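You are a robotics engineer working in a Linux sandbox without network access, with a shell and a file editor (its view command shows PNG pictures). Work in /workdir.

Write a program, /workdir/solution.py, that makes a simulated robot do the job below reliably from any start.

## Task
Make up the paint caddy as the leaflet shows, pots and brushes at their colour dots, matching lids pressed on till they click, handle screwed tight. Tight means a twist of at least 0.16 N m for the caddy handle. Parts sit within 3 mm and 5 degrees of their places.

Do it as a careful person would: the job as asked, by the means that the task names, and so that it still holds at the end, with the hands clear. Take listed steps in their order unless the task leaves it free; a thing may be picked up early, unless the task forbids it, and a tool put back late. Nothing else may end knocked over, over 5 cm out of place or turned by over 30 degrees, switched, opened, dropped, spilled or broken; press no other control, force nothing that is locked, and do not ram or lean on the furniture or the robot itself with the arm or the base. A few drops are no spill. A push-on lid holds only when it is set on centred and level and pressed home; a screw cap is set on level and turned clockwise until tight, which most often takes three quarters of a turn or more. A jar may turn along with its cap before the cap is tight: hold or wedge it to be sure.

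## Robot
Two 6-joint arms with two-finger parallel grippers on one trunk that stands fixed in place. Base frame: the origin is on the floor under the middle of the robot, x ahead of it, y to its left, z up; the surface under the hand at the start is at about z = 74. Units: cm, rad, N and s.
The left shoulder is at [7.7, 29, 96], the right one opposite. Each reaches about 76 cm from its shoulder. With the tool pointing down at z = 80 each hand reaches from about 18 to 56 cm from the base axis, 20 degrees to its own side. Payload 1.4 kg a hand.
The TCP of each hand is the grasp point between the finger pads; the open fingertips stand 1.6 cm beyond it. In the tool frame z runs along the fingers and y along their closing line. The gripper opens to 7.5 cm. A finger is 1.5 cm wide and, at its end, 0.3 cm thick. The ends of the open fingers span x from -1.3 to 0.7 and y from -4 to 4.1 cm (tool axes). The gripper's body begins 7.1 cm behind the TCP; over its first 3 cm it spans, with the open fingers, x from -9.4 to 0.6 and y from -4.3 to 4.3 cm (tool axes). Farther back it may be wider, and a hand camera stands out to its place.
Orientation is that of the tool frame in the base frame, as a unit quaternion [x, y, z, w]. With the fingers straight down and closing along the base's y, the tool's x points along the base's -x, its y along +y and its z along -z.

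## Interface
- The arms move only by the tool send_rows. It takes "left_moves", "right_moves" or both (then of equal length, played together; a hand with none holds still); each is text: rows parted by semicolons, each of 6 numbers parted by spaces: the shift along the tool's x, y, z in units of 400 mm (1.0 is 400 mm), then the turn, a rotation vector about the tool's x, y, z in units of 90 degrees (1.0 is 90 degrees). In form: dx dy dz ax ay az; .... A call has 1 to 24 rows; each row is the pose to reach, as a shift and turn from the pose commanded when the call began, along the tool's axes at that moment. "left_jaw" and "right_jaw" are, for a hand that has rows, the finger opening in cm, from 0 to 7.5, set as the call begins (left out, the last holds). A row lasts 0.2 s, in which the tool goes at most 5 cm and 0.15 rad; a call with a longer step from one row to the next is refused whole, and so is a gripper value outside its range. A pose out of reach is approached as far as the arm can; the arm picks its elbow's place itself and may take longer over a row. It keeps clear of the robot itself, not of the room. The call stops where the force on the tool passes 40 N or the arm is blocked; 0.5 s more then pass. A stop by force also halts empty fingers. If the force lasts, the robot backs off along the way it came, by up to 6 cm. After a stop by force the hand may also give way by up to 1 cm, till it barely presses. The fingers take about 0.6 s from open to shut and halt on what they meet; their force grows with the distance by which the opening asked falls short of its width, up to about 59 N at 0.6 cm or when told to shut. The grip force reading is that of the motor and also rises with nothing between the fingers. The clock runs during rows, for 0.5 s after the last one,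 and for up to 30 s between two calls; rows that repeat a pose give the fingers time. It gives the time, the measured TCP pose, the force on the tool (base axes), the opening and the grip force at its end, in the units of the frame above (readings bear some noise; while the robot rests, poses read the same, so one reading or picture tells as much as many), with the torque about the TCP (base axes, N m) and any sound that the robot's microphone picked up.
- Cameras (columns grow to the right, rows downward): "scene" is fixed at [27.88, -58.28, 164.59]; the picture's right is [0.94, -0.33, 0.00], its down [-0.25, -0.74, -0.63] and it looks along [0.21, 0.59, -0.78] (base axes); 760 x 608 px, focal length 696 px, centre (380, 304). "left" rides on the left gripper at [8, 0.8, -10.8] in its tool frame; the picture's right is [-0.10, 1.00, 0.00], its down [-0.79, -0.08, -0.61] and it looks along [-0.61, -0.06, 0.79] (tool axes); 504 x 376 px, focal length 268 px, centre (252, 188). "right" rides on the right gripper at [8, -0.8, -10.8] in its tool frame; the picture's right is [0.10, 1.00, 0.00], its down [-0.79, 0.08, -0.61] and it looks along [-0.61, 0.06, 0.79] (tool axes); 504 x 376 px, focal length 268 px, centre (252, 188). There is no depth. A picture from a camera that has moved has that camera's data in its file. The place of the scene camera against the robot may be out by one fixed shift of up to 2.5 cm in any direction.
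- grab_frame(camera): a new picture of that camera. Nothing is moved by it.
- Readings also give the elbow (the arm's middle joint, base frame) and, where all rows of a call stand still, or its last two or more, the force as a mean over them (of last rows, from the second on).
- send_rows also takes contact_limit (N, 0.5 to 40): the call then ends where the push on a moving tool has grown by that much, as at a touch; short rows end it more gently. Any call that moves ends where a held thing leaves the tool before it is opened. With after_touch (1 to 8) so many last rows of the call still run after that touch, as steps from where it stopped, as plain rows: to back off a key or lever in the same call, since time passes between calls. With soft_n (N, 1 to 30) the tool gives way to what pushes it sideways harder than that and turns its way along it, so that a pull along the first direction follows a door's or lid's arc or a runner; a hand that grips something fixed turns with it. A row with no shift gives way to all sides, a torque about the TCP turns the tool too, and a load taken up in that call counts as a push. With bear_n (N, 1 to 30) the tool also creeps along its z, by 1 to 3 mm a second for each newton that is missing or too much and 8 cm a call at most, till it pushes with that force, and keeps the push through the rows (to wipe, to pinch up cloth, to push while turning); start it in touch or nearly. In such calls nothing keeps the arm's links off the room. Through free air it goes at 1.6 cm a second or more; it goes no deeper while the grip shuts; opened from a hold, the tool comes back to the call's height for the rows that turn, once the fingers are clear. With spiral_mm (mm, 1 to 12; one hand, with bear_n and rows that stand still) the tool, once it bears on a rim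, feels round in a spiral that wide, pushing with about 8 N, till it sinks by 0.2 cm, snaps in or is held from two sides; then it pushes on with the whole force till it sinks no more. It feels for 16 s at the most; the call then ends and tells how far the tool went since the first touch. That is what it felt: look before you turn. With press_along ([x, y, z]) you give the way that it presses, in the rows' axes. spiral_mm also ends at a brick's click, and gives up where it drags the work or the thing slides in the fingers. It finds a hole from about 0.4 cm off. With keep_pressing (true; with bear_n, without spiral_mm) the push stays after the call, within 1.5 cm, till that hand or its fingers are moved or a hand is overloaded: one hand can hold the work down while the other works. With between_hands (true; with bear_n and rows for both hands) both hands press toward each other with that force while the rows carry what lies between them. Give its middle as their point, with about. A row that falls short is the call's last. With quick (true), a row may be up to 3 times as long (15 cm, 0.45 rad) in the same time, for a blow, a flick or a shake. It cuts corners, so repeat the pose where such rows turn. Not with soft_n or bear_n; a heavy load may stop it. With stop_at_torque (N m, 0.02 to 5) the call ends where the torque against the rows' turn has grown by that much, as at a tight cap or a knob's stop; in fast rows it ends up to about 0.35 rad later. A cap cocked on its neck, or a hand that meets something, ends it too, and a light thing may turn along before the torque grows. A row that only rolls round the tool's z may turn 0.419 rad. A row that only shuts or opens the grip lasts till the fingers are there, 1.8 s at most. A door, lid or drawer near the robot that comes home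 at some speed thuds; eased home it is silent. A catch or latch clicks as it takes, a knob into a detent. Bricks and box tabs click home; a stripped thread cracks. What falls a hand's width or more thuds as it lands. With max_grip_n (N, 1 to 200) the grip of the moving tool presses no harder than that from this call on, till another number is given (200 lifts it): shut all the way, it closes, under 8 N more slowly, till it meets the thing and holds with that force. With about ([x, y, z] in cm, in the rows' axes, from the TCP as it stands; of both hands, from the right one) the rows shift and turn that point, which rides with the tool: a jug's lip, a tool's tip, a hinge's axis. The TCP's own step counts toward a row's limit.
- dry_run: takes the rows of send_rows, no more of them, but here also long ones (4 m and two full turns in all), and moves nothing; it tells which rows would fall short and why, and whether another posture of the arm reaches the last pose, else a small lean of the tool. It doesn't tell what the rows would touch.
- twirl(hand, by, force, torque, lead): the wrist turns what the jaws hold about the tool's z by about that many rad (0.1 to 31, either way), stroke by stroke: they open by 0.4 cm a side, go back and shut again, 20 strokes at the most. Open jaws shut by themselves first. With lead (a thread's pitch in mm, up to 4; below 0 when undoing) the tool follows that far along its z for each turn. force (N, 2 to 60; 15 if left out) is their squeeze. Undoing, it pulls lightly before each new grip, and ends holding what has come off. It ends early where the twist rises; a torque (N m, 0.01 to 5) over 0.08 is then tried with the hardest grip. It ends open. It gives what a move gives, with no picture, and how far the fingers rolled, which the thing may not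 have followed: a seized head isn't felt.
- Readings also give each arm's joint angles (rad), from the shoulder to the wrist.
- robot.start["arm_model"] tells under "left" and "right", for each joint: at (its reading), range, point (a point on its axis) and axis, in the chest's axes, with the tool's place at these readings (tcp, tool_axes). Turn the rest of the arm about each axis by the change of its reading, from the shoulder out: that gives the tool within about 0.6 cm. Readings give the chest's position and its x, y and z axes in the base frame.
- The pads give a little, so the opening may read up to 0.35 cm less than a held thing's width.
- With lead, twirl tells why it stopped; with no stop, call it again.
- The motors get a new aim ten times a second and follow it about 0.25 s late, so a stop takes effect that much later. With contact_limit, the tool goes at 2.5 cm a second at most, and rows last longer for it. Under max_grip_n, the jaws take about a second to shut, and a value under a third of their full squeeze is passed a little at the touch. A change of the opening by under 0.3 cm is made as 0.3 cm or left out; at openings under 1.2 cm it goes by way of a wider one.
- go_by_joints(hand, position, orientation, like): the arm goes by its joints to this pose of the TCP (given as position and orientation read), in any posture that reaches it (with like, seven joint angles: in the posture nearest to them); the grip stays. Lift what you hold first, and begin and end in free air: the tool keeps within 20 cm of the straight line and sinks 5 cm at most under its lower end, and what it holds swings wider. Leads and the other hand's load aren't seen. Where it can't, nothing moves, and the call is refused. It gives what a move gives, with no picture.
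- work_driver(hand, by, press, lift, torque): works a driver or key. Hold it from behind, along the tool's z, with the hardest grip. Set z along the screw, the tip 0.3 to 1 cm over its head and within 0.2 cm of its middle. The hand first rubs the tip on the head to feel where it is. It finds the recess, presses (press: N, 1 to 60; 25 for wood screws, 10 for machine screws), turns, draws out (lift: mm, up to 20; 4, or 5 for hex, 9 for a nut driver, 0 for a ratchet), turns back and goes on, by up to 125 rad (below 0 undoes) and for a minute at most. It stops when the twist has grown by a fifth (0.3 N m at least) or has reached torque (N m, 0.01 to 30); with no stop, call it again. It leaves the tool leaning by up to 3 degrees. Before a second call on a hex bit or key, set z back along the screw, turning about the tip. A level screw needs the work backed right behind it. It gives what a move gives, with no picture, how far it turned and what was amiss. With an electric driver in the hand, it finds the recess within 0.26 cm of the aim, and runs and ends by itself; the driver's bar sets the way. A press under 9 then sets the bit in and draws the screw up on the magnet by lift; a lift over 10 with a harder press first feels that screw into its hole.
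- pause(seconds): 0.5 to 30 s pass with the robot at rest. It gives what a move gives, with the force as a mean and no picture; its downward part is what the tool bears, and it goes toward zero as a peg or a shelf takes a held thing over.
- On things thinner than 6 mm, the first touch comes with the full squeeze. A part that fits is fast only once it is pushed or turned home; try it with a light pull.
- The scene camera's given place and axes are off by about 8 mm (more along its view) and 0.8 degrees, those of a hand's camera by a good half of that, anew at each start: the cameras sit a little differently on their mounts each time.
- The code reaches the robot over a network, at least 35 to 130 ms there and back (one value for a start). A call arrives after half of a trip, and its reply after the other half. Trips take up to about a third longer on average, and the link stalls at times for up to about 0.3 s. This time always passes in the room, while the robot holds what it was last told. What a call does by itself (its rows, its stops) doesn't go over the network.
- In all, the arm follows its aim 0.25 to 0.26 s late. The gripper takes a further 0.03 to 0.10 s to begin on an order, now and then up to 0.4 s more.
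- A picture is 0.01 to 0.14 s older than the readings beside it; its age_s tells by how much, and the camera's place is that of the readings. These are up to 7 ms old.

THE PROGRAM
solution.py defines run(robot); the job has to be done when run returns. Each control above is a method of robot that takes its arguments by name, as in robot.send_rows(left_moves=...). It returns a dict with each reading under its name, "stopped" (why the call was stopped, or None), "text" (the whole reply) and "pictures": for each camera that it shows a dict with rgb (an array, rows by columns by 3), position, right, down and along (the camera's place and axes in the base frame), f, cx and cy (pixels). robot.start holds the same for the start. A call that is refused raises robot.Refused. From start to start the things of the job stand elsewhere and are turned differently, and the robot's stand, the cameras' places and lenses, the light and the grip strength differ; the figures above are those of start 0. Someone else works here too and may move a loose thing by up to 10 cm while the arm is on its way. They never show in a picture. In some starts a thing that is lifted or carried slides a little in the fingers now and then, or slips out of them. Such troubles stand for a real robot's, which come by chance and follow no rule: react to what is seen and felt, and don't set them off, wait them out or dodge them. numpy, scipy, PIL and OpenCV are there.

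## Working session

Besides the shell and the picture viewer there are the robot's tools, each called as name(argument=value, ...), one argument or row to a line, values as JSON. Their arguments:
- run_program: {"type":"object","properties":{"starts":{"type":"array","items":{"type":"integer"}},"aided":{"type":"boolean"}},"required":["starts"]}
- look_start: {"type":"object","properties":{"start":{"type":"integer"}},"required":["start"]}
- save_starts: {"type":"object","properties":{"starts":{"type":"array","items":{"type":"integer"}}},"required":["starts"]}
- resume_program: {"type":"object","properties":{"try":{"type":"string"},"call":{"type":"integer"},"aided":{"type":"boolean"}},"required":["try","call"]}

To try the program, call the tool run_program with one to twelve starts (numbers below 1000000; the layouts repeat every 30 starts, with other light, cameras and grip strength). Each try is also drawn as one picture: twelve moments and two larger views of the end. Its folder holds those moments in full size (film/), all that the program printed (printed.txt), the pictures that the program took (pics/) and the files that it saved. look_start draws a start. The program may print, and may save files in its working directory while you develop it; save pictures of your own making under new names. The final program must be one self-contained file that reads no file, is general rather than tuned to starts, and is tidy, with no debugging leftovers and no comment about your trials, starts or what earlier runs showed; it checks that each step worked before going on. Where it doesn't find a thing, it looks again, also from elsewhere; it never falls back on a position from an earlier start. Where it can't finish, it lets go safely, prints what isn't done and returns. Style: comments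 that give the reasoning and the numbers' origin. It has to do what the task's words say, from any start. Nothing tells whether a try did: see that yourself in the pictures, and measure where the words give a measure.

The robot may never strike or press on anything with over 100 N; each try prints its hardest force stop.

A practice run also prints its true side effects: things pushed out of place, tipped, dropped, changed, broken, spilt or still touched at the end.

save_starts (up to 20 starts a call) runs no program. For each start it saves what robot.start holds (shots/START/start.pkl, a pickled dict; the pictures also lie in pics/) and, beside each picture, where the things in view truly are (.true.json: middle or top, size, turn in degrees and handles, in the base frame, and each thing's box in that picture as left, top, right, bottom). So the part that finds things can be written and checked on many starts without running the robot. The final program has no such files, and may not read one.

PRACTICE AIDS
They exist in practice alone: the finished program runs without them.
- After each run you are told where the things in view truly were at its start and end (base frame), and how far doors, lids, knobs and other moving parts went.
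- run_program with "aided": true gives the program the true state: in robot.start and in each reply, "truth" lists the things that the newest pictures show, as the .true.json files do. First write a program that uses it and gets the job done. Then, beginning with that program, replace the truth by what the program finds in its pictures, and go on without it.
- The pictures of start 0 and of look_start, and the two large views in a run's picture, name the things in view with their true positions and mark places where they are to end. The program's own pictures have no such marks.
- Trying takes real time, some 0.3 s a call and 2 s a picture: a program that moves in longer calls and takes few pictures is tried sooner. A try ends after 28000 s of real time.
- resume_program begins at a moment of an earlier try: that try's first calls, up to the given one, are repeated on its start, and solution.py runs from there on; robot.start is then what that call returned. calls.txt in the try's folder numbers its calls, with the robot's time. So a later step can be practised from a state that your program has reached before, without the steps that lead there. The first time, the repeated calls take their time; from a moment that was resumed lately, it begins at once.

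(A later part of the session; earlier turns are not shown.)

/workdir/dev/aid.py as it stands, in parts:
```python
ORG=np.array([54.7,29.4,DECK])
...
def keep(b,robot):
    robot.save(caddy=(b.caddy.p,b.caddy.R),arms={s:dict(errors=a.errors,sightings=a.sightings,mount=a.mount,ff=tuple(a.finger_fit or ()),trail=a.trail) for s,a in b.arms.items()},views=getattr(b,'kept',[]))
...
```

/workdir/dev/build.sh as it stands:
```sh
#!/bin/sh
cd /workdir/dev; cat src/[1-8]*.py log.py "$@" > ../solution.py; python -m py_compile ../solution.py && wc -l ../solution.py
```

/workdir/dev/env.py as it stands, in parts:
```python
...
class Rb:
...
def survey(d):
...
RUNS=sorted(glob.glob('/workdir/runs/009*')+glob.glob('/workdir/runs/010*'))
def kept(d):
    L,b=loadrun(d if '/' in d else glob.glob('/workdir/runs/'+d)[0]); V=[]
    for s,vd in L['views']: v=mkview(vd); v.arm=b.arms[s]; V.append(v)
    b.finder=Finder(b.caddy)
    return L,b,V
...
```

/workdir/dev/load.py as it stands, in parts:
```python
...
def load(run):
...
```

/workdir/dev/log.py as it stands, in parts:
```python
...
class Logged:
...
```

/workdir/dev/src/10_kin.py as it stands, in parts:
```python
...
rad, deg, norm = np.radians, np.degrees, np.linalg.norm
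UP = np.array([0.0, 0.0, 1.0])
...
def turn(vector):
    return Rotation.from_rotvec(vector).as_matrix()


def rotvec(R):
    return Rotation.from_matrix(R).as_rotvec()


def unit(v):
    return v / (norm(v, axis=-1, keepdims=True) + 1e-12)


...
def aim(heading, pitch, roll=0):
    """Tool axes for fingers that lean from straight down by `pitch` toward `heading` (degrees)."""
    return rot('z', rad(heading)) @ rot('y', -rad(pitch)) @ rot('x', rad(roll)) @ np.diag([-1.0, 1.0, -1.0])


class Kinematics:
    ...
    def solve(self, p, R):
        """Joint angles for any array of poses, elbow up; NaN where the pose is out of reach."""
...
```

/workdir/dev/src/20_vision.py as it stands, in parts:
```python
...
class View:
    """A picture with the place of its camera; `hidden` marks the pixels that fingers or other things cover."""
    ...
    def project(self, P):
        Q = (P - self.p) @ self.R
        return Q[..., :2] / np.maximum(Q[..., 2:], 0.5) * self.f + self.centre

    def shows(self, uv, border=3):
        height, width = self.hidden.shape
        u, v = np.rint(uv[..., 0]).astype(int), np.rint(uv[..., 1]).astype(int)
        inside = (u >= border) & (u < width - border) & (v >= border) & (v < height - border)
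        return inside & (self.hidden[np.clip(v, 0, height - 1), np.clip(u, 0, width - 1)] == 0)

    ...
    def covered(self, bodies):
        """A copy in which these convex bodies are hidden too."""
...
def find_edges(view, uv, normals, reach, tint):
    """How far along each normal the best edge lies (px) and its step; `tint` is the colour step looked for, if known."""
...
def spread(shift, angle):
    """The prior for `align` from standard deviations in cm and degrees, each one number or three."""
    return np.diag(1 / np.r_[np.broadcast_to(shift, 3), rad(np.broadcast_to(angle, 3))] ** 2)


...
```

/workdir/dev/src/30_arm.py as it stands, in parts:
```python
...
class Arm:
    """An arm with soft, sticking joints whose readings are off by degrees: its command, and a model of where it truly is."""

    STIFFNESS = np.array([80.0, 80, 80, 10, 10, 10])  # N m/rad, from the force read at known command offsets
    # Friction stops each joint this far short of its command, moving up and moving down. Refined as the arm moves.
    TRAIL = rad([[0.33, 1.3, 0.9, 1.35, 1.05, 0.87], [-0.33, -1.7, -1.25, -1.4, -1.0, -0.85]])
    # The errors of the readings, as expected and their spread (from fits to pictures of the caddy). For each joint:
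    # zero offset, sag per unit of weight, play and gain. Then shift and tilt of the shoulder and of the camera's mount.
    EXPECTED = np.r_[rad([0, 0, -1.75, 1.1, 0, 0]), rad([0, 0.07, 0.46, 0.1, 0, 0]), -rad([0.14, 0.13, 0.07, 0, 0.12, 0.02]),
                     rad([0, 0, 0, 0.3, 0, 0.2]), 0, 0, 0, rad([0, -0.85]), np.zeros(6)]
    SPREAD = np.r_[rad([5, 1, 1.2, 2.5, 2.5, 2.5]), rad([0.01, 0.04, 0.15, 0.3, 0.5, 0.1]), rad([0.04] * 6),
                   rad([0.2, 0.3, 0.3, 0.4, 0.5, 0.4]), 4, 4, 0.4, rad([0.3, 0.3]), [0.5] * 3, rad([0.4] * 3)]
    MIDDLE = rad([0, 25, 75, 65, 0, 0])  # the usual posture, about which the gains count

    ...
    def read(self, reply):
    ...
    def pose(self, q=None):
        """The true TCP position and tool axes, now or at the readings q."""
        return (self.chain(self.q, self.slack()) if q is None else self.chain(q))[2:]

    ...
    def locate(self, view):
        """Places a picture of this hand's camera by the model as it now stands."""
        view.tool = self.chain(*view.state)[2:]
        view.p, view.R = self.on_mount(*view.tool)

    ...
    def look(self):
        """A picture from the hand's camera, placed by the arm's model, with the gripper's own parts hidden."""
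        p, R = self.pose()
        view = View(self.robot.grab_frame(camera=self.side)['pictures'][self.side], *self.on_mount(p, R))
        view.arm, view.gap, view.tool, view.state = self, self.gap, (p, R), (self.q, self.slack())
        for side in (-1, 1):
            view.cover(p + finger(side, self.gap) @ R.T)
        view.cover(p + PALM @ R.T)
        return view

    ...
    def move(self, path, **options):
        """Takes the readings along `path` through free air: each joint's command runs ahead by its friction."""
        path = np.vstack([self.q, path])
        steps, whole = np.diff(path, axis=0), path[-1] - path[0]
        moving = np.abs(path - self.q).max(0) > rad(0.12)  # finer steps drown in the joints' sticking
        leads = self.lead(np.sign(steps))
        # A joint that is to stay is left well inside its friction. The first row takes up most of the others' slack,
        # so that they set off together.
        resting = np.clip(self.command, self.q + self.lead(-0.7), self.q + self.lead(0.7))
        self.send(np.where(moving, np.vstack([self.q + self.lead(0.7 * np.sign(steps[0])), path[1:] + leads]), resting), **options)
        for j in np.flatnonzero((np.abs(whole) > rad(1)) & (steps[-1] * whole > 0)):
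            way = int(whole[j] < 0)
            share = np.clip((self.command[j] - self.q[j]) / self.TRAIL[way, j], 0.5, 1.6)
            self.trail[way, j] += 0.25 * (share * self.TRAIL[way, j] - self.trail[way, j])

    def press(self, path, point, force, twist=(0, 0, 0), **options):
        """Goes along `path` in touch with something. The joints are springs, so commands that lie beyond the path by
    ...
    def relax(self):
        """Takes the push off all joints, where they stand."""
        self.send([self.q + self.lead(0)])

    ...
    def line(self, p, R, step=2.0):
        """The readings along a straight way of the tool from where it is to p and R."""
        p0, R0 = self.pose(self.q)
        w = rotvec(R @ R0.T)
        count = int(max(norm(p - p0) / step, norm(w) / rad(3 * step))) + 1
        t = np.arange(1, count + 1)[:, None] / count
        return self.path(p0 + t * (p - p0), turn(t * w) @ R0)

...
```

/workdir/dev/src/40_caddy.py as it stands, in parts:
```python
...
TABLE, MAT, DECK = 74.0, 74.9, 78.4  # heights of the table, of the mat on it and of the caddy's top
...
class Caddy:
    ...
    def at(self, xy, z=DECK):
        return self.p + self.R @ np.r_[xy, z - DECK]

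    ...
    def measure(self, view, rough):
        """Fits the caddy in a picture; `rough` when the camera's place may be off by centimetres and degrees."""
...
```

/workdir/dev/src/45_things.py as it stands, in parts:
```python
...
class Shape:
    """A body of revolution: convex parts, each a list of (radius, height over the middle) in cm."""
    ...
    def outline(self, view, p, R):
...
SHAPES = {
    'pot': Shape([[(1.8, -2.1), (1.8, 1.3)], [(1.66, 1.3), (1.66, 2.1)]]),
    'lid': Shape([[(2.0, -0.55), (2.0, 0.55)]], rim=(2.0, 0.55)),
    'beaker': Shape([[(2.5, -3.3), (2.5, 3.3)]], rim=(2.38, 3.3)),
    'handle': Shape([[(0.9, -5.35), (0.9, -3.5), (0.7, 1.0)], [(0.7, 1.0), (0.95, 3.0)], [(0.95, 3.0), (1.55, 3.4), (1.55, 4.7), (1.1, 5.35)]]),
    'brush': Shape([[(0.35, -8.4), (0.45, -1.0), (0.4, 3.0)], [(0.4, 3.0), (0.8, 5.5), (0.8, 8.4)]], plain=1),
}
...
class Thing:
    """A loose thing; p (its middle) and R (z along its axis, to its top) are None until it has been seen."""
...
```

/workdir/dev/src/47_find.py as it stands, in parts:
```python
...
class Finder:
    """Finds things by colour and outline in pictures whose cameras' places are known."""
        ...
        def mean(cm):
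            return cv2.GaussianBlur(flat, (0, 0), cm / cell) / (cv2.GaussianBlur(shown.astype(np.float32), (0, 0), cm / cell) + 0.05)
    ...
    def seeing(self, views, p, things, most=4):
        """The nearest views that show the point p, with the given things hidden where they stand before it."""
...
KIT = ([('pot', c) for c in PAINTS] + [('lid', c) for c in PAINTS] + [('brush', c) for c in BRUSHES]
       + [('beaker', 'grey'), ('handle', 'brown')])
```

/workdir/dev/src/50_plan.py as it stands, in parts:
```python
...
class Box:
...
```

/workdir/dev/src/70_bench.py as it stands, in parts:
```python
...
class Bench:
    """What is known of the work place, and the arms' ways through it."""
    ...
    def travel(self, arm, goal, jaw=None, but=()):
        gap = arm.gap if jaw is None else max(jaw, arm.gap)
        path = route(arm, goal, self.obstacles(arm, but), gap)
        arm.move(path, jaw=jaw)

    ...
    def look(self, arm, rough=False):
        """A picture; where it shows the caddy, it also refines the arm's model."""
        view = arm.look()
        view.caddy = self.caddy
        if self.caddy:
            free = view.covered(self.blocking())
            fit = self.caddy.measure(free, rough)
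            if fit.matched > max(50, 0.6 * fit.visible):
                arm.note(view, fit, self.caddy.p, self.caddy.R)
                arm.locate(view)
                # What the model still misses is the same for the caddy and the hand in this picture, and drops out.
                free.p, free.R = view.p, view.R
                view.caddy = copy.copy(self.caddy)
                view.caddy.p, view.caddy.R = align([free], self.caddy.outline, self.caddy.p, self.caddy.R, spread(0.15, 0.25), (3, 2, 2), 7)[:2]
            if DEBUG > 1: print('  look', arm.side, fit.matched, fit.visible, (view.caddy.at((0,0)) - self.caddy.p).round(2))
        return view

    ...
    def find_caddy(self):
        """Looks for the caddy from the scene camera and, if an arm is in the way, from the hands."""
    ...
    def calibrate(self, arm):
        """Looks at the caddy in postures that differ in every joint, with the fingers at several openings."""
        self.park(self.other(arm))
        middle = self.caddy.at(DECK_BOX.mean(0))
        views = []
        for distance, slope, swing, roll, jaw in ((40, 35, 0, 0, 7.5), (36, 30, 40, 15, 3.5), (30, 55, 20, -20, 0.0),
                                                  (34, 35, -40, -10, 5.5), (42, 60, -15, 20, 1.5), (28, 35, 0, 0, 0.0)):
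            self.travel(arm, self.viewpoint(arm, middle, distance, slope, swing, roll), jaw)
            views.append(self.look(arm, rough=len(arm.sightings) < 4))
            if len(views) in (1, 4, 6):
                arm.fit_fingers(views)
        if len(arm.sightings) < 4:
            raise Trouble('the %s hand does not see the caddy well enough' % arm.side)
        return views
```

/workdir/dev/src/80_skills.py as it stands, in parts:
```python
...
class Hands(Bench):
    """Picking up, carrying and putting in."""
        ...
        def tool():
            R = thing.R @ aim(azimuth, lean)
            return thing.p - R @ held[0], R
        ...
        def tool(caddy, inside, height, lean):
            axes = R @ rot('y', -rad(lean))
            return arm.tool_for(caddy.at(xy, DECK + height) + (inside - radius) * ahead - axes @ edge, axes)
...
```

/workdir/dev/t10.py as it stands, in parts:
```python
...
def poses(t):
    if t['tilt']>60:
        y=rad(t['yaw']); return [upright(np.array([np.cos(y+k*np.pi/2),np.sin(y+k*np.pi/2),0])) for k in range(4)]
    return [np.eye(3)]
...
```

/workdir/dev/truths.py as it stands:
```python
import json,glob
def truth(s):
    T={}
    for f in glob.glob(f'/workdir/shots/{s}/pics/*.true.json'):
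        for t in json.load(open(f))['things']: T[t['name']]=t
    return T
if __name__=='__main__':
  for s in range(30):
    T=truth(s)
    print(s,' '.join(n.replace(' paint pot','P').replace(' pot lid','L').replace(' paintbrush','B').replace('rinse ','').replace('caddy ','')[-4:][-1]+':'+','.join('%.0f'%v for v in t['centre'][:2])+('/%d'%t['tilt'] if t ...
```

View /workdir/v/m.png

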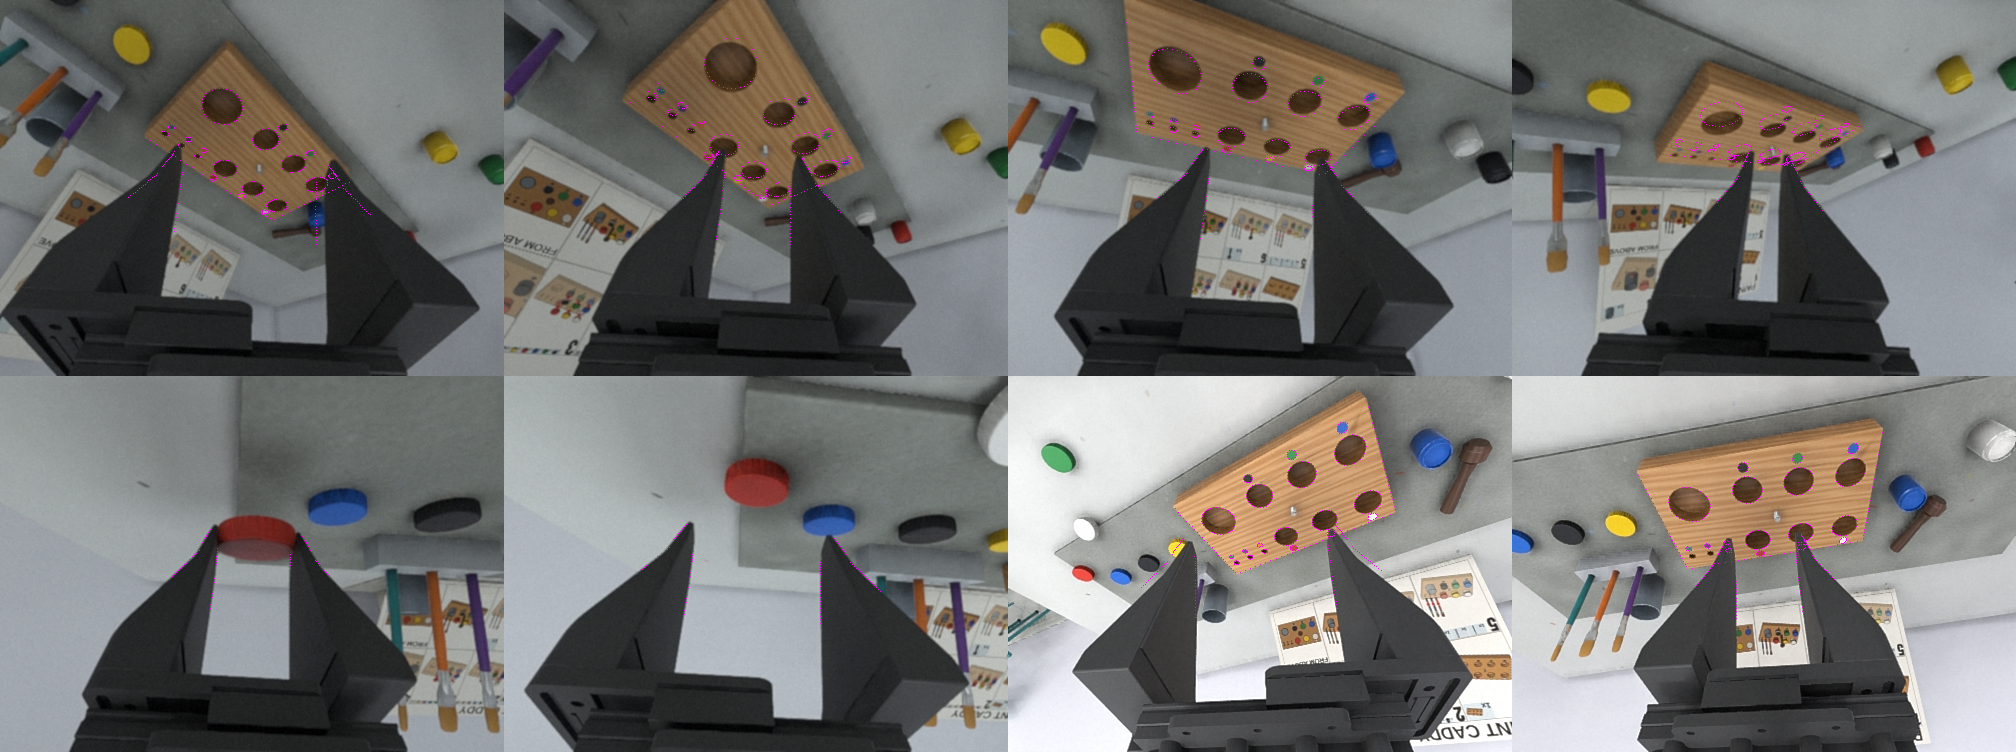

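```bash
cd /workdir/dev && cat > t19.py <<'E'
from env import *
for d in ['/workdir/runs/012_start0']:
    L=pickle.load(open(d+'/log.pkl','rb')); b=Bench(Rb(L['start'])); out=[]
    for i,l in enumerate(L['log'][:75]):
        if l['call']=='grab_frame':
            c=l['kw']['camera']
            if c=='scene': continue
            a=b.arms[c]; pic=l['r']['pictures'][c]; v=View(dict(pic,rgb=np.zeros((2,2,3))))
            R=v.R@a.mount[1].T; q=a.kin.solve(v.p-R@a.mount[0],R)
            print(i,c,deg(a.q).round(0),deg(q-a.q),pic.get('age_s'),L['log'][i-1]['kw'].get(c+'_moves','').count(';')+1)
        else:
            for a in b.arms.values(): a.read(l['r'])
print(pic)
E
python t19.py
```

```text
3 right [36. 36. 51. 76. -1. -1.] [-0.02  0.33 -0.63  0.25  0.02  0.13] 0.026 16
5 right [ 33.  49.  38.  73.  -7. -10.] [-0.01  0.42 -0.75  0.42 -0.09 -0.12] 0.027 4
7 right [48. 30. 91. 25. 15. -6.] [ 0.01  0.12 -0.22 -0.34  0.29  0.06] 0.028 10
9 right [48. 42. 51. 61. 12. 36.] [-0.03  0.16 -0.33  0.72  0.02  0.35] 0.025 8
11 right [ 28.  -1. 122.  19. -16.   8.] [ 0.03  0.08 -0.08 -0.35 -0.1  -0.22] 0.052 13
13 right [41. 48. 52. 52.  2.  6.] [ 0.05  0.3  -0.59  0.6   0.23 -0.01] 0.056 13
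16 left [-26.  33.  53.  84.   1.   1.] [-0.03 -0.   -0.03  0.09  0.01  0.12] 0.05 13
18 left [-32.  39.  49.  83.  -9. -26.] [ 0.03  0.11 -0.2   0.04 -0.13 -0.41] 0.038 6
20 left [-13.  13. 115.  21.  16.  -3.] [-0.07 -0.04 -0.06 -0.31  0.08 -0.1 ] 0.042 12
22 left [-10.  45.  46.  81.  17.  45.] [-0.04 -0.1   0.11  0.05 -0.02  0.1 ] 0.033 12
24 left [-37. -21. 136.  28. -18.   7.] [ 0.02  0.05  0.05 -0.55 -0.16 -0.25] 0.023 16
26 left [-24.  46.  54.  69.  -1.   6.] [-0.    0.04 -0.04  0.28  0.07 -0.06] 0.048 15
28 left [17. 25. 79. 75. -2.  8.] [-0.02  0.12 -0.11  0.04 -0.03 -0.07] 0.054 12
30 left [ 8. 38. 66. 60. -0.  7.] [-0.03  0.13 -0.26 -0.14 -0.01 -0.09] 0.039 6
32 right [19. 14. 80. 81.  1.  7.] [ 0.12  0.12 -0.24  0.17  0.08  0.02] 0.049 10
35 left [ 28.  30. 109.  11.  -3.   1.] [ 0.    0.14 -0.27 -0.48  0.   -0.11] 0.033 12
37 left [ 28.  27. 109.  12.  -2.   1.] [-0.05  0.13 -0.36  0.18 -0.06 -0.03] 0.04 2
44 left [ 27.  29. 105.  10.  -3.   1.] [-0.01  0.19 -0.34  0.61  0.05 -0.01] 0.05 4
46 left [-26.  44.  81.  12.  -5.  -1.] [-0.04  0.12 -0.23 -0.04 -0.02 -0.04] 0.032 19
57 left [ -2.  -0. 149.   8.  10.  28.] [-0.06  0.03 -0.03 -0.32  0.08  0.08] 0.054 14
59 left [ -2.  -4. 147.  12.  11.  29.] [-0.02  0.1   0.01  0.2   0.05 -0.03] 0.029 2
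66 left [ -2.  -4. 149.   5.  12.  28.] [-0.04  0.08 -0.04  0.45  0.01 -0.06] 0.036 4
68 left [-18.  40.  86.  13.  -1.   4.] [-0.02  0.06 -0.1   0.21 -0.07 -0.24] 0.025 11
{'position': array([45.9 , 18.65, 88.62]), 'right': array([0.42, 0.9 , 0.11]), 'down': array([ 0.15, -0.19,  0.97]), 'along': array([ 0.89, -0.39, -0.21]), 'f': 267.8, 'cx': 252.0, 'cy': 188.0, 'age_s': 0.025}
```

```bash
cd /workdir/dev && cat > t19.py <<'E'
from env import *
for d in RUNS[:6]+['/workdir/runs/012_start0']:
    L=pickle.load(open(d+'/log.pkl','rb')); b=Bench(Rb(L['start'])); M=[l for l in L['log'] if l['call']=='send_rows']
    for l0,l1 in zip(M,M[1:]):
        for s in ('left','right'):
            if s+'_moves' in l0['kw'] and s+'_moves' not in l1['kw']:
                print(d[-10:],s,l0['kw'][s+'_moves'].count(';')+1,deg(np.array(l1['r'][s+'_joint angles'])-l0['r'][s+'_joint angles']),np.array(l1['r'][s+'_position'])-l0['r'][s+'_position'])
for i,l in enumerate(L['log'][:47]):
    if l['call']=='grab_frame':
        c=l['kw']['camera']
        if c=='scene': continue
        a=b.arms[c]; p,R=a.kin.pose(a.q); pic=l['r']['pictures'][c]
        print(i,c,pic['position']-p-R@a.mount[0])
    else:
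        for a in b.arms.values(): a.read(l['r'])
E
python t19.py
```

```text
009_start0 left 13 [ 0.   -0.11  0.   -0.23  0.23  0.   -0.52] [-0.06  0.06  0.1 ]
009_start0 right 10 [-0.11 -0.11  0.    0.11  0.23 -0.4  -0.17] [-0.09  0.1  -0.03]
009_start2 right 10 [-0.11 -0.11  0.   -0.06  0.23 -0.23 -0.23] [-0.02  0.01  0.06]
009_start2 left 10 [-0.06 -0.23  0.    0.29  0.    0.06  0.11] [-0.12 -0.05 -0.01]
009_start2 right 9 [-0.11 -0.4   0.    0.    0.   -0.11 -0.17] [-0.06 -0.02  0.21]
10_start10 left 7 [ 0.    0.    0.   -0.17 -0.17  0.11  1.49] [0.2  0.01 0.03]
10_start10 right 11 [ 0.    0.    0.    0.11  0.11 -0.17 -0.11] [-0.04  0.03 -0.03]
10_start13 right 7 [ 0.    0.11  0.   -0.11 -0.06 -0.23  1.26] [0.12 0.07 0.01]
10_start13 left 10 [-0.06  0.    0.    0.    0.    0.    0.11] [-0.05  0.04 -0.01]
10_start13 right 10 [-0.11 -0.11  0.    0.06  0.    0.    0.  ] [-0.11  0.   -0.01]
10_start20 left 13 [-0.11 -0.11  0.   -0.17  0.23  0.   -0.52] [-0.1   0.09  0.14]
10_start20 right 10 [-0.06  0.    0.    0.11  0.   -0.17  0.  ] [-0.04  0.04 -0.03]
10_start22 right 8 [ 0.   -0.06  0.   -0.11  0.17 -0.34 -0.34] [-0.06  0.03  0.05]
10_start22 left 10 [-0.11 -0.11  0.    0.11 -0.11  0.    0.  ] [0.   0.04 0.  ]
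10_start22 right 9 [-0.06  0.    0.    0.    0.17 -0.34  0.  ] [-0.07  0.12  0.  ]
012_start0 left 13 [-0.11  0.    0.   -0.11  0.23  0.   -0.63] [-0.09  0.08  0.08]
012_start0 right 20 [ 0.   -0.11  0.    0.11  0.11 -0.17 -0.11] [-0.08  0.1  -0.03]
012_start0 left 6 [ 0.    0.29  0.   -0.8  -0.4   0.    0.11] [0.47 0.06 0.17]
012_start0 right 10 [-0.06 -0.11  0.    0.    0.   -0.23 -0.11] [-0.01  0.   -0.01]
012_start0 left 13 [ 0.    0.    0.   -0.11  0.8   0.    0.  ] [-0.27 -0.16  0.11]
3 right [0.07 0.07 0.03]
5 right [ 0.07  0.02 -0.  ]
7 right [ 0.13  0.13 -0.  ]
9 right [-0.08 -0.03  0.06]
11 right [ 0.14  0.05 -0.02]
13 right [-0.02  0.    0.05]
16 left [-0.01  0.02  0.02]
18 left [ 0.05 -0.08 -0.02]
20 left [ 0.11 -0.09  0.02]
22 left [-0.03 -0.01  0.03]
24 left [ 0.09 -0.11 -0.06]
26 left [-0.07  0.01  0.03]
28 left [ 0.04 -0.01 -0.02]
30 left [ 0.12 -0.02 -0.02]
32 right [0.01 0.05 0.05]
35 left [ 0.26  0.11 -0.03]
37 left [0.12 0.03 0.05]
44 left [-0.02 -0.03  0.03]
46 left [ 0.08 -0.08  0.  ]
```

```bash
cd /workdir/dev && cat > fitshape.py <<'E'
from env import *
def sdist(v,shape,p,R,uv):
    best=np.full(len(uv),1e9)
    for cloud in shape.clouds:
        c=v.project(p+cloud@R.T); c=c[cv2.convexHull(c.astype(np.float32),returnPoints=False)[:,0]]
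        e=np.roll(c,-1,0)-c; n=unit(np.c_[e[:,1],-e[:,0]])
        best=np.minimum(best,(uv@n.T-np.sum(c*n,1)).max(1))
    return best
def fitshape(samples,make,x0,sp=.08,sa=.5,rounds=(4,3,2,2)):
    """samples: list of (views,p,R)"""
    x=np.array(x0,float); poses=[(p,R) for _,p,R in samples]
    for reach in rounds:
        sh=make(x); H=np.eye(len(x))/.5**2; g=np.zeros(len(x)); keep=[]; ms=[]
        shs=[make(x+.01*e) for e in np.eye(len(x))]
        for (views,p0,R0),(p,R) in zip(samples,poses):
            Js=[];rs=[]
            for v in views:
                rim=sh.rim; sh.rim=None; P,n,_=sh.outline(v,p,R); sh.rim=rim; uv=v.project(P); k=v.shows(uv)
                if k.sum()<5: continue
                m,st=find_edges(v,uv[k],n[k],reach,None); obs=(uv[k]+m[:,None]*n[k])[st>6]
                if len(obs)<5: continue
                r=sdist(v,sh,p,R,obs)
                J=[(sdist(v,s,p,R,obs)-r)/.01 for s in shs]+[(sdist(v,sh,p+.01*e,R,obs)-r)/.01 for e in np.eye(3)]+[(sdist(v,sh,p,turn(.003*e)@R,obs)-r)/.003 for e in np.eye(3)]
                Js.append(np.array(J).T); rs.append(r)
            if not Js: keep.append(None); continue
            J=np.vstack(Js); r=np.concatenate(rs); w=1/(1+(r/(reach/3))**2)/.8**2; ms.append(np.median(np.abs(r)))
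            A=(J.T*w)@J; bb=-(J.T*w)@r; n=len(x); Pr=spread(sp,sa); A[n:,n:]+=Pr; bb[n:]-=Pr@np.r_[p-p0,rotvec(R@R0.T)]
            Ci=np.linalg.inv(A[n:,n:]); H+=A[:n,:n]-A[:n,n:]@Ci@A[n:,:n]; g+=bb[:n]-A[:n,n:]@Ci@bb[n:]; keep.append((Ci,A[n:,:n],bb[n:]))
        dx=np.linalg.solve(H,g); x=x+dx
        for i,k in enumerate(keep):
            if k: d=k[0]@(k[2]-k[1]@dx); poses[i]=poses[i][0]+d[:3],turn(d[3:])@poses[i][1]
        print(np.round(x,3),'miss %.2f'%np.median(ms),'mean shift',np.mean([a[0]-s[1] for a,s in zip(poses,samples)],0))
    print('sd',np.sqrt(np.diag(np.linalg.inv(H))).round(3))
    return x,poses
def resting(kind,maxd=34,upr=True):
    S=[]
    for d in RUNS:
        b,V,T=survey(d); F=Finder(b.caddy)
        for v in V: v.arm.locate(v)
        ths={}
        for k in KIT:
            t=Thing(*k)
            if t.name in T: t.p=T[t.name]['p']; t.R=np.eye(3); t.tilt=T[t.name]['tilt']; ths[t.name]=t
        for t in ths.values():
            if t.kind==kind and t.tilt<2 and t.colour not in ('white',):
                vs=[v for v in F.seeing(V,t.p,[o for o in ths.values() if o is not t],6) if norm(v.p-t.p)<maxd]
                if vs: S.append((vs,t.p,t.R))
    return S
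if __name__=='__main__':
    S=resting('pot'); print(len(S))
    fitshape(S,lambda x:Shape([[(x[0],-2.1),(x[1],-1.8),(x[2],x[3])],[(x[4],x[3]),(x[4],x[5])]]),[1.7,1.75,1.8,1.3,1.66,2.1])
    S=resting('lid'); print(len(S))
    fitshape(S,lambda x:Shape([[(x[0],-.5),(x[1],x[2])]]),[2,2,.6])
    S=resting('beaker',40); print(len(S))
    fitshape(S,lambda x:Shape([[(x[0],-3.3),(x[1],x[2])]]),[2.5,2.5,3.3])
    S=resting('brush',40); print(len(S))
    S=[([v.covered([p+np.array(list(itertools.product((-1.6,1.6),(-2,2),(-8.4,-5.2)))),p+np.array(list(itertools.product((-.8,.8),(-.8,.8),(3.2,8.4))))]) for v in vs],p,R) for vs,p,R in S]
    fitshape(S,lambda x:Shape([[(x[0],-8.4),(x[1],-3),(x[2],0),(x[3],3),(x[3],5)]]),[.3,.42,.45,.4])
E
time python fitshape.py
```

```text
44
[1.7  1.77 1.78 1.39 1.64 1.98] miss 0.84 mean shift [0.03 0.01 0.03]
[1.69 1.77 1.78 1.44 1.62 1.99] miss 0.45 mean shift [0.03 0.01 0.03]
[1.67 1.78 1.78 1.48 1.61 2.02] miss 0.36 mean shift [0.03 0.01 0.02]
[1.65 1.78 1.78 1.5  1.6  2.04] miss 0.35 mean shift [0.03 0.   0.02]
sd [0.01 0.   0.   0.03 0.01 0.02]
35
[1.93 1.95 0.57] miss 0.82 mean shift [ 0.02 -0.01  0.03]
[1.92 1.95 0.56] miss 0.21 mean shift [ 0.02 -0.01  0.04]
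[1.92 1.95 0.56] miss 0.15 mean shift [ 0.03 -0.01  0.03]
[1.92 1.95 0.56] miss 0.14 mean shift [ 0.03 -0.01  0.03]
sd [0.01 0.   0.01]
6
[2.51 2.45 3.12] miss 0.78 mean shift [0.07 0.05 0.1 ]
[2.51 2.44 3.08] miss 0.48 mean shift [0.09 0.06 0.12]
[2.5  2.45 3.08] miss 0.46 mean shift [0.09 0.06 0.1 ]
[2.5  2.46 3.08] miss 0.45 mean shift [0.09 0.06 0.1 ]
sd [0.01 0.01 0.03]
42
[0.47 0.43 0.45 0.41] miss 0.58 mean shift [-0.05 -0.02  0.  ]
[0.43 0.43 0.45 0.41] miss 0.50 mean shift [-0.05 -0.02  0.  ]
[0.42 0.43 0.45 0.41] miss 0.45 mean shift [-0.04 -0.02  0.  ]
[0.42 0.34 0.45 0.41] miss 0.40 mean shift [-0.04 -0.02  0.  ]
sd [0.02 0.49 0.   0.01]
real	0m13.912s
user	0m13.016s
sys	0m1.054s
```

```bash
cd /workdir/dev && cat > a2.py <<'E'
import pickle,numpy as np
np.set_printoptions(precision=2,suppress=True,linewidth=200)
for run in('008_start0','008_start1'):
    L=pickle.load(open(f'../runs/{run}/log.pkl','rb')); O=L['out']
    for hold in (0,2):
      for n in (1,3):
        S=[o for o in O if o['hold']==hold and o['n']==n and o['size']>=.5]
        e=np.degrees([(o['cmd']-o['q']) for o in S]); sg=np.array([o['sg'] for o in S]); p=np.array([o['p'][0] for o in S]); r=e.copy()
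        for j in range(6):
            for P in (52,35):
                for s in (1,-1): m=(p==P)&(sg[:,j]==s); r[m,j]-=r[m,j].mean() if m.any() else 0
        print(run,hold,n,len(S),'mean',(e*sg).mean(0),'sd',r.std(0))
E
python a2.py; cat > t21.py <<'E'
from fitshape import *
S=[];E=[]
for d in ('011_start0','011_start1','012_start0'):
    L,b,V=kept(d); off=[t for t in (L['start']['truth']) if t['name']=='orange paintbrush'][0]['centre'][1]
    for i,v in enumerate(V):
        if v.load and v.load[0]=='pot' and v.gap>3 and v.arm.side=='left':
            t=[t for t in L['log'][v.call-1]['r']['truth'] if t['name']==v.load[1]+' paint pot']
            if not t: continue
            p=b.caddy.p+b.caddy.R@(np.array(t[0]['centre'])-ORG-[0,off,0]); h=v.load[2]
            v.arm.locate(v); pm=v.tool[0]+v.tool[1]@h[0]; Rm=v.tool[1]@h[1]
            print(d,i,v.load[1],'true-model (tool)',(p-pm)@v.tool[1],'tilt',t[0]['tilt'],'%.1f'%deg(np.arccos(Rm[2,2])))
            v.hidden*=0
            if v.load[1] not in('white','black'): S.append(([v],p,Rm))
x,poses=fitshape(S,lambda x:Shape([[(x[0],-2.1),(x[1],-1.85),(x[2],x[3])],[(x[4],x[3]),(x[4],x[5])]]),[1.65,1.78,1.78,1.4,1.6,2.1],.1,3,(6,4,3,2,2,2))
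E
python t21.py
```

```text
008_start0 0 1 48 mean [0.39 1.38 1.14 1.52 1.13 1.03] sd [0.16 0.26 0.32 0.26 0.13 0.15]
008_start0 0 3 42 mean [0.4  1.45 1.06 1.49 1.05 0.94] sd [0.1  0.18 0.26 0.23 0.13 0.14]
008_start0 2 1 34 mean [0.31 1.34 1.   1.32 0.94 0.9 ] sd [0.15 0.24 0.31 0.24 0.15 0.14]
008_start0 2 3 48 mean [0.36 1.44 1.13 1.34 0.93 0.84] sd [0.09 0.15 0.18 0.2  0.15 0.13]
008_start1 0 1 48 mean [0.28 1.48 1.11 1.45 1.19 0.89] sd [0.17 0.23 0.39 0.28 0.17 0.22]
008_start1 0 3 42 mean [0.36 1.49 1.13 1.34 1.1  0.85] sd [0.13 0.22 0.26 0.24 0.18 0.17]
008_start1 2 1 34 mean [0.3  1.42 1.02 1.32 1.01 0.71] sd [0.2  0.23 0.37 0.31 0.16 0.21]
008_start1 2 3 48 mean [0.31 1.56 1.08 1.17 0.97 0.75] sd [0.13 0.16 0.28 0.21 0.13 0.16]
011_start0 8 red true-model (tool) [ 0.28 -0.09 -0.39] tilt 0 2.3
011_start0 9 red true-model (tool) [ 0.3   0.   -0.28] tilt 10 9.5
011_start0 12 yellow true-model (tool) [ 0.11 -0.11 -0.43] tilt 1 5.8
011_start0 13 yellow true-model (tool) [ 0.25  0.12 -0.4 ] tilt 8 9.7
011_start0 16 white true-model (tool) [ 0.2  -0.06 -0.11] tilt 0 3.4
011_start0 17 white true-model (tool) [ 0.33  0.19 -0.27] tilt 10 10.0
011_start0 20 black true-model (tool) [ 0.22 -0.   -0.37] tilt 0 4.0
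011_start0 21 black true-model (tool) [ 0.33 -0.07 -0.3 ] tilt 8 9.7
011_start0 24 green true-model (tool) [-0.01  0.12 -0.17] tilt 1 4.7
011_start0 25 green true-model (tool) [ 0.29  0.09 -0.36] tilt 9 9.5
011_start0 28 blue true-model (tool) [ 0.19 -0.04 -0.21] tilt 0 5.3
011_start0 29 blue true-model (tool) [ 0.3   0.09 -0.2 ] tilt 10 9.1
011_start1 12 yellow true-model (tool) [ 0.14 -0.   -0.23] tilt 0 3.0
011_start1 13 yellow true-model (tool) [ 0.33  0.08 -0.3 ] tilt 9 9.2
011_start1 16 white true-model (tool) [ 0.21  0.04 -0.18] tilt 0 4.8
011_start1 17 white true-model (tool) [ 0.29  0.03 -0.16] tilt 13 9.8
011_start1 20 black true-model (tool) [ 0.26  0.13 -0.38] tilt 0 4.1
011_start1 21 black true-model (tool) [ 0.29 -0.07 -0.24] tilt 10 9.8
011_start1 24 green true-model (tool) [ 0.38 -0.07 -0.37] tilt 0 4.4
011_start1 25 green true-model (tool) [ 0.41  0.12 -0.34] tilt 12 10.8
011_start1 28 blue true-model (tool) [ 0.19  0.05 -0.3 ] tilt 1 2.9
011_start1 29 blue true-model (tool) [ 0.33 -0.04 -0.31] tilt 9 9.2
012_start0 17 red true-model (tool) [ 0.16 -0.13 -0.45] tilt 0 2.2
012_start0 18 red true-model (tool) [ 0.3  -0.03 -0.31] tilt 10 9.6
012_start0 21 yellow true-model (tool) [-0.11 -0.09 -0.39] tilt 1 5.8
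012_start0 22 yellow true-model (tool) [ 0.46  0.1  -0.4 ] tilt 8 9.3
012_start0 25 white true-model (tool) [-0.23  0.   -0.09] tilt 0 6.0
012_start0 26 white true-model (tool) [ 0.34  0.06 -0.27] tilt 10 10.1
012_start0 29 black true-model (tool) [-0.13 -0.23 -0.39] tilt 0 4.1
012_start0 30 black true-model (tool) [ 0.22  0.02 -0.32] tilt 7 9.5
012_start0 33 green true-model (tool) [-0.08 -0.05 -0.27] tilt 1 5.5
012_start0 34 green true-model (tool) [ 0.19  0.07 -0.33] tilt 8 9.6
012_start0 37 blue true-model (tool) [ 0.21 -0.05 -0.26] tilt 1 5.3
012_start0 38 blue true-model (tool) [ 0.32  0.09 -0.21] tilt 10 9.0
[1.62 1.8  1.79 1.35 1.58 2.08] miss 1.49 mean shift [0.03 0.   0.07]
[1.6  1.8  1.79 1.39 1.59 2.1 ] miss 0.33 mean shift [0.04 0.01 0.06]
[1.59 1.8  1.79 1.42 1.59 2.1 ] miss 0.22 mean shift [0.04 0.01 0.06]
[1.58 1.8  1.78 1.43 1.6  2.1 ] miss 0.18 mean shift [0.04 0.01 0.06]
[1.58 1.8  1.78 1.44 1.61 2.09] miss 0.18 mean shift [0.03 0.01 0.06]
[1.58 1.8  1.78 1.45 1.62 2.09] miss 0.18 mean shift [0.03 0.01 0.06]
sd [0.01 0.   0.   0.01 0.01 0.01]
```

```bash
cd /workdir/dev && python - <<'E'
s=open('src/45_things.py').read()
s=s.replace("Shape([[(1.8, -2.1), (1.8, 1.3)], [(1.66, 1.3), (1.66, 2.1)]])","Shape([[(1.58, -2.1), (1.79, -1.86), (1.79, 1.42)], [(1.61, 1.42), (1.61, 2.1)]])")
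s=s.replace("Shape([[(2.0, -0.55), (2.0, 0.55)]], rim=(2.0, 0.55))","Shape([[(1.94, -0.55), (1.96, 0.55)]], rim=(1.96, 0.55))")
s=s.replace("[(0.35, -8.4), (0.45, -1.0), (0.4, 3.0)]","[(0.35, -8.4), (0.45, -1.0), (0.42, 3.0)]")
open('src/45_things.py','w').write(s)
s=open('src/30_arm.py').read()
s=s.replace('''        p, R = self.pose()
        view = View(self.robot.grab''','''        self.read(self.robot.pause(seconds=0.5))  # the joints creep on for a moment after a move
        p, R = self.pose()
        view = View(self.robot.grab''')
s=s.replace('''        path = np.vstack([self.q, path])
        steps, whole''','''        path = np.vstack([self.q, path])
        # Easing in over the last step halves the scatter of where the joints stick.
        path = np.vstack([path[:-1], path[-2] + np.array([0.55, 0.85, 0.97, 0.999, 1])[:, None] * (path[-1] - path[-2])])
        steps, whole''')
s=s.replace("TRAIL = rad([[0.33, 1.3, 0.9, 1.35, 1.05, 0.87], [-0.33, -1.7, -1.25, -1.4, -1.0, -0.85]])","TRAIL = rad([[0.33, 1.3, 0.9, 1.25, 0.95, 0.8], [-0.33, -1.7, -1.25, -1.3, -0.95, -0.8]])")
open('src/30_arm.py','w').write(s)
s=open('src/70_bench.py').read()
s=s.replace('''            fit = self.caddy.measure(free, rough)
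''','''            fit = self.caddy.measure(free, False)
            if rough and fit.matched < 0.8 * fit.visible:
                fit = max(fit, self.caddy.measure(free, True), key=lambda fit: fit.matched)
''').replace("rough=len(arm.sightings) < 4","rough=True")
open('src/70_bench.py','w').write(s)
E
cat > expD.py <<'E'

DEBUG=2
def run(robot):
    np.set_printoptions(precision=2,suppress=True,linewidth=200)
    robot=Logged(robot); b=Hands(robot)
    try:
        b.find_caddy(); a=b.arms['right']; b.calibrate(a); print(a.misfit[35:].reshape(-1,6).round(1)); b.surveyed=True
        b.rack=[Box(b.caddy.at((6.5,-29.4),MAT),b.caddy.R,(-1.5,-6,0),(1.5,6,17))]
        R=aim(40,30); tip=np.array([.7,0,1.6]); p=b.caddy.at((0,-9))-R@tip
        b.travel(a,a.path(p+4*UP,R),0)
        for name,calls in (('one call 12 rows',[np.linspace(0,24,12)]),('one call 24 rows',[np.linspace(0,24,24)]),('3N/call',[[f-1.5,f] for f in range(3,31,3)]),('4N/call',[[f-2,f] for f in range(4,33,4)])):
            a.move(a.line(p+1.5*UP,R)); a.move(a.line(p+.2*UP,R)); print(name)
            try:
                for F in calls:
                    F=np.array(F); a.press(np.tile(a.path(p-.1*UP,R),(len(F),1)),tip,-F[:,None]*UP)
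                    print('  ',F[-1],(a.pose()[0]-p).round(2),a.reply['right_force'],'lag %.1f'%norm(a.kin.pose(a.command)[0]-a.kin.pose(a.q)[0]),a.reply['clock'])
            except Trouble as e: print('  ',e,(a.pose()[0]-p).round(2))
            a.relax(); print('  relaxed',(a.pose()[0]-p).round(2),a.reply['right_force'])
    finally: keep(b,robot)
E
./build.sh aid.py expD.py
```

```text
1482 ../solution.py
```

run_program(
  starts=[0],
)

```text
start 0: the program ran to its end; ended at 80 s after 51 calls; force stops 0; side effects: none; picture: runs/013_start0/film.png
truly, at the start (base frame, cm): white paint pot middle [50.2, 37.4, 77.0], turned -49.0 degrees; yellow paint pot middle [33.0, 27.7, 76.1], turned -119.0 degrees; red paint pot middle [46.6, 51.7, 77.0], turned 37.0 degrees; blue paint pot middle [55.9, 28.6, 77.0], turned -81.0 degrees; green paint pot middle [27.5, 39.2, 76.1], turned -1.0 degrees; black paint pot middle [53.5, 48.0, 77.0], turned 158.0 degrees; orange paintbrush middle [61.2, -16.0, 83.3], turned -90.0 degrees; purple paintbrush middle [61.2, -12.0, 83.3], turned -90.0 degrees; teal paintbrush middle [61.2, -20.0, 83.3], turned -90.0 degrees; rinse beaker middle [68.0, -13.8, 78.2], turned 75.0 degrees; white pot lid middle [42.9, -23.3, 75.2], turned -19.0 degrees; yellow pot lid middle [54.2, -12.0, 75.4], turned -90.0 degrees; red pot lid middle [49.8, -34.0, 75.4], turned -170.0 degrees; blue pot lid middle [54.2, -28.0, 75.4], turned -90.0 degrees; green pot lid middle [33.1, -15.9, 74.5], turned -22.0 degrees; black pot lid middle [54.2, -20.0, 75.4], turned -90.0 degrees
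truly, at the end (base frame, cm): white paint pot middle [50.2, 37.4, 77.0], turned -49.0 degrees; yellow paint pot middle [33.0, 27.7, 76.1], turned -119.0 degrees; red paint pot middle [46.6, 51.7, 77.0], turned 37.0 degrees; blue paint pot middle [55.9, 28.6, 77.0], turned -81.0 degrees; green paint pot middle [27.5, 39.2, 76.1], turned -1.0 degrees; black paint pot middle [53.5, 48.0, 77.0], turned 158.0 degrees; orange paintbrush middle [61.2, -16.0, 83.3], turned -90.0 degrees; purple paintbrush middle [61.2, -12.0, 83.3], turned -90.0 degrees; teal paintbrush middle [61.2, -20.0, 83.3], turned -90.0 degrees; rinse beaker middle [68.0, -13.8, 78.2], turned 75.0 degrees; white pot lid middle [42.9, -23.3, 75.2], turned -19.0 degrees; yellow pot lid middle [54.2, -12.0, 75.4], turned -90.0 degrees; red pot lid middle [49.8, -34.0, 75.4], turned -170.0 degrees; blue pot lid middle [54.2, -28.0, 75.4], turned -90.0 degrees; green pot lid middle [33.1, -15.9, 74.5], turned -22.0 degrees; black pot lid middle [54.2, -20.0, 75.4], turned -90.0 degrees
  look right 316 347 [ 0.01  0.   -0.  ]
  look right 349 387 [0.03 0.03 0.02]
  look right 292 311 [-0.    0.01  0.04]
  look right 338 378 [-0.12 -0.02 -0.02]
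  look right 320 341 [0.06 0.   0.04]
  look right 291 326 [-0.07 -0.01 -0.1 ]
[[-0.   0.1 -0.  -0.9 -0.8 -0.2]
 [-0.1  0.3 -0.8  1.  -1.2 -0.7]
 [ 2.1  1.8  0.2 -0.9  1.   0.8]
 [ 0.9 -0.5 -0.  -0.1 -0.4  0.1]
 [-1.8 -0.5  1.3 -1.3  0.9 -0.6]
 [ 1.   0.2 -0.2  0.4  0.2  0.6]
 [-1.  -0.4 -0.8  0.6 -0.4 -0.3]]
one call 12 rows
   the right arm was stopped: stopped in row 12 (right hand): the arm was blocked (hand on something outside); the commanded pose is now the measured one [-0.44 -0.11 -0.05]
  relaxed [-0.45 -0.1  -0.04] [-1.0, -0.4, -0.1]
one call 24 rows
   the right arm was stopped: stopped in row 24 (right hand): the arm was blocked (hand on something outside); the commanded pose is now the measured one [-0.34 -0.09 -0.05]
  relaxed [-0.39 -0.13 -0.04] [-6.0, -3.8, 0.3]
3N/call
   3.0 [-0.24  0.06 -0.04] [-1.9, -1.7, 3.0] lag 3.2 60.5
   6.0 [-0.19 -0.01 -0.16] [0.9, 0.7, 6.6] lag 5.4 61.5
   9.0 [-0.31  0.07 -0.32] [0.1, -0.8, 8.3] lag 7.4 62.7
   12.0 [-0.36  0.08 -0.45] [2.2, 1.1, 12.5] lag 9.4 63.9
   15.0 [-0.38 -0.05 -0.6 ] [3.5, 2.0, 17.1] lag 11.3 64.8
   18.0 [-0.52 -0.09 -0.82] [2.3, 2.2, 18.0] lag 13.2 65.8
   the right arm was stopped: stopped in row 3 (right hand): the arm was blocked (hand on something outside); the commanded pose is now the measured one [-0.15 -0.06 -0.04]
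  relaxed [-0.18 -0.08 -0.02] [-2.1, -2.2, -0.1]
4N/call
   4 [-0.31  0.11 -0.12] [-3.5, -2.2, 6.0] lag 3.9 73.6
   8 [-0.33  0.04 -0.31] [-5.7, -3.1, 7.3] lag 6.6 74.6
   12 [-0.46  0.21 -0.43] [5.0, 3.5, 14.5] lag 9.4 75.8
   16 [-0.53  0.05 -0.61] [1.5, 1.3, 14.4] lag 12.0 77.0
   the right arm was stopped: stopped in row 3 (right hand): the arm was blocked (hand on something outside); the commanded pose is now the measured one [-0.21 -0.04 -0.03]
  relaxed [-0.24 -0.03 -0.02] [-6.6, -3.9, -1.3]
```

```bash
cd /workdir/dev && cat > t22.py <<'E'
from env import *
for d in ('013_start0','012_start0'):
    L=pickle.load(open('../runs/'+d+'/log.pkl','rb')); a=Arm(Rb(L['start']),'right'); p,R=a.kin.pose(a.q); out=[]
    for l in L['log']:
        if l['call']=='go_by_joints': p,R=np.array(l['kw']['position']),Rotation.from_quat(l['kw']['orientation']).as_matrix()
        if 'right_position' not in l['r']: continue
        a.read(l['r'])
        if 'right_moves' in l['kw']:
            r=np.array(l['kw']['right_moves'].split(';')[-1].split(),float); p,R=p+R@r[:3]*40,R@turn(r[3:]*np.pi/2)
            q=a.kin.solve(p,R); pa,Ra=a.kin.pose(a.q)
            if norm(p-pa)>4: print(d,deg(a.q).round(0),(q-a.q),'lag %.1f %.2f'%(norm(p-pa),norm(rotvec(R@Ra.T))),l['r']['right_force'],(l['r']['stopped'] or '')[:50])
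E
python t22.py
```

```text
013_start0 [37. 60. 56. 29. -1.  0.] [-0.    0.19  0.09  0.21  0.01 -0.  ] lag 17.9 0.49 [-3.6, -2.8, 3.6] stopped in row 12 (right hand): the arm was blocke
013_start0 [37. 60. 56. 29. -1.  0.] [-0.    0.19  0.09  0.21  0.01 -0.  ] lag 17.9 0.49 [-4.9, -3.9, 1.7] stopped in row 24 (right hand): the arm was blocke
013_start0 [37. 61. 55. 29. -1.  0.] [ 0.    0.05  0.03  0.05  0.   -0.  ] lag 5.4 0.14 [0.9, 0.7, 6.6] 
013_start0 [37. 61. 55. 29. -1.  0.] [-0.    0.07  0.04  0.08  0.01 -0.  ] lag 7.4 0.19 [0.1, -0.8, 8.3] 
013_start0 [37. 61. 55. 29. -1.  0.] [-0.    0.09  0.06  0.1   0.01 -0.  ] lag 9.4 0.25 [2.2, 1.1, 12.5] 
013_start0 [37. 61. 55. 29. -1.  0.] [ 0.    0.11  0.07  0.12  0.01 -0.  ] lag 11.3 0.30 [3.5, 2.0, 17.1] 
013_start0 [37. 61. 56. 29. -1.  0.] [ 0.    0.13  0.07  0.16  0.01 -0.  ] lag 13.2 0.36 [2.3, 2.2, 18.0] 
013_start0 [37. 60. 56. 29. -1.  0.] [0.   0.17 0.08 0.19 0.01 0.  ] lag 16.0 0.43 [-2.4, -2.3, 3.3] stopped in row 3 (right hand): the arm was blocked
013_start0 [37. 61. 55. 29. -1.  0.] [-0.    0.07  0.03  0.07  0.01 -0.  ] lag 6.6 0.17 [-5.7, -3.1, 7.3] 
013_start0 [37. 61. 55. 29. -1.  0.] [-0.    0.09  0.05  0.1   0.01 -0.  ] lag 9.4 0.25 [5.0, 3.5, 14.5] 
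013_start0 [37. 61. 55. 29. -1.  0.] [-0.    0.12  0.06  0.14  0.01 -0.  ] lag 12.0 0.32 [1.5, 1.3, 14.4] 
013_start0 [37. 60. 56. 29. -1.  0.] [-0.    0.16  0.07  0.18  0.01  0.  ] lag 15.4 0.42 [-3.6, -3.7, 4.1] stopped in row 3 (right hand): the arm was blocked
012_start0 [36. 62. 56. 11. -1. -1.] [0.   0.06 0.04 0.1  0.01 0.  ] lag 7.7 0.20 [-5.9, -4.7, 6.6] 
012_start0 [36. 62. 56. 10. -1. -1.] [0.   0.11 0.06 0.17 0.01 0.  ] lag 12.9 0.33 [-2.4, -2.7, 2.1] stopped in row 2 (right hand): the arm was blocked
```

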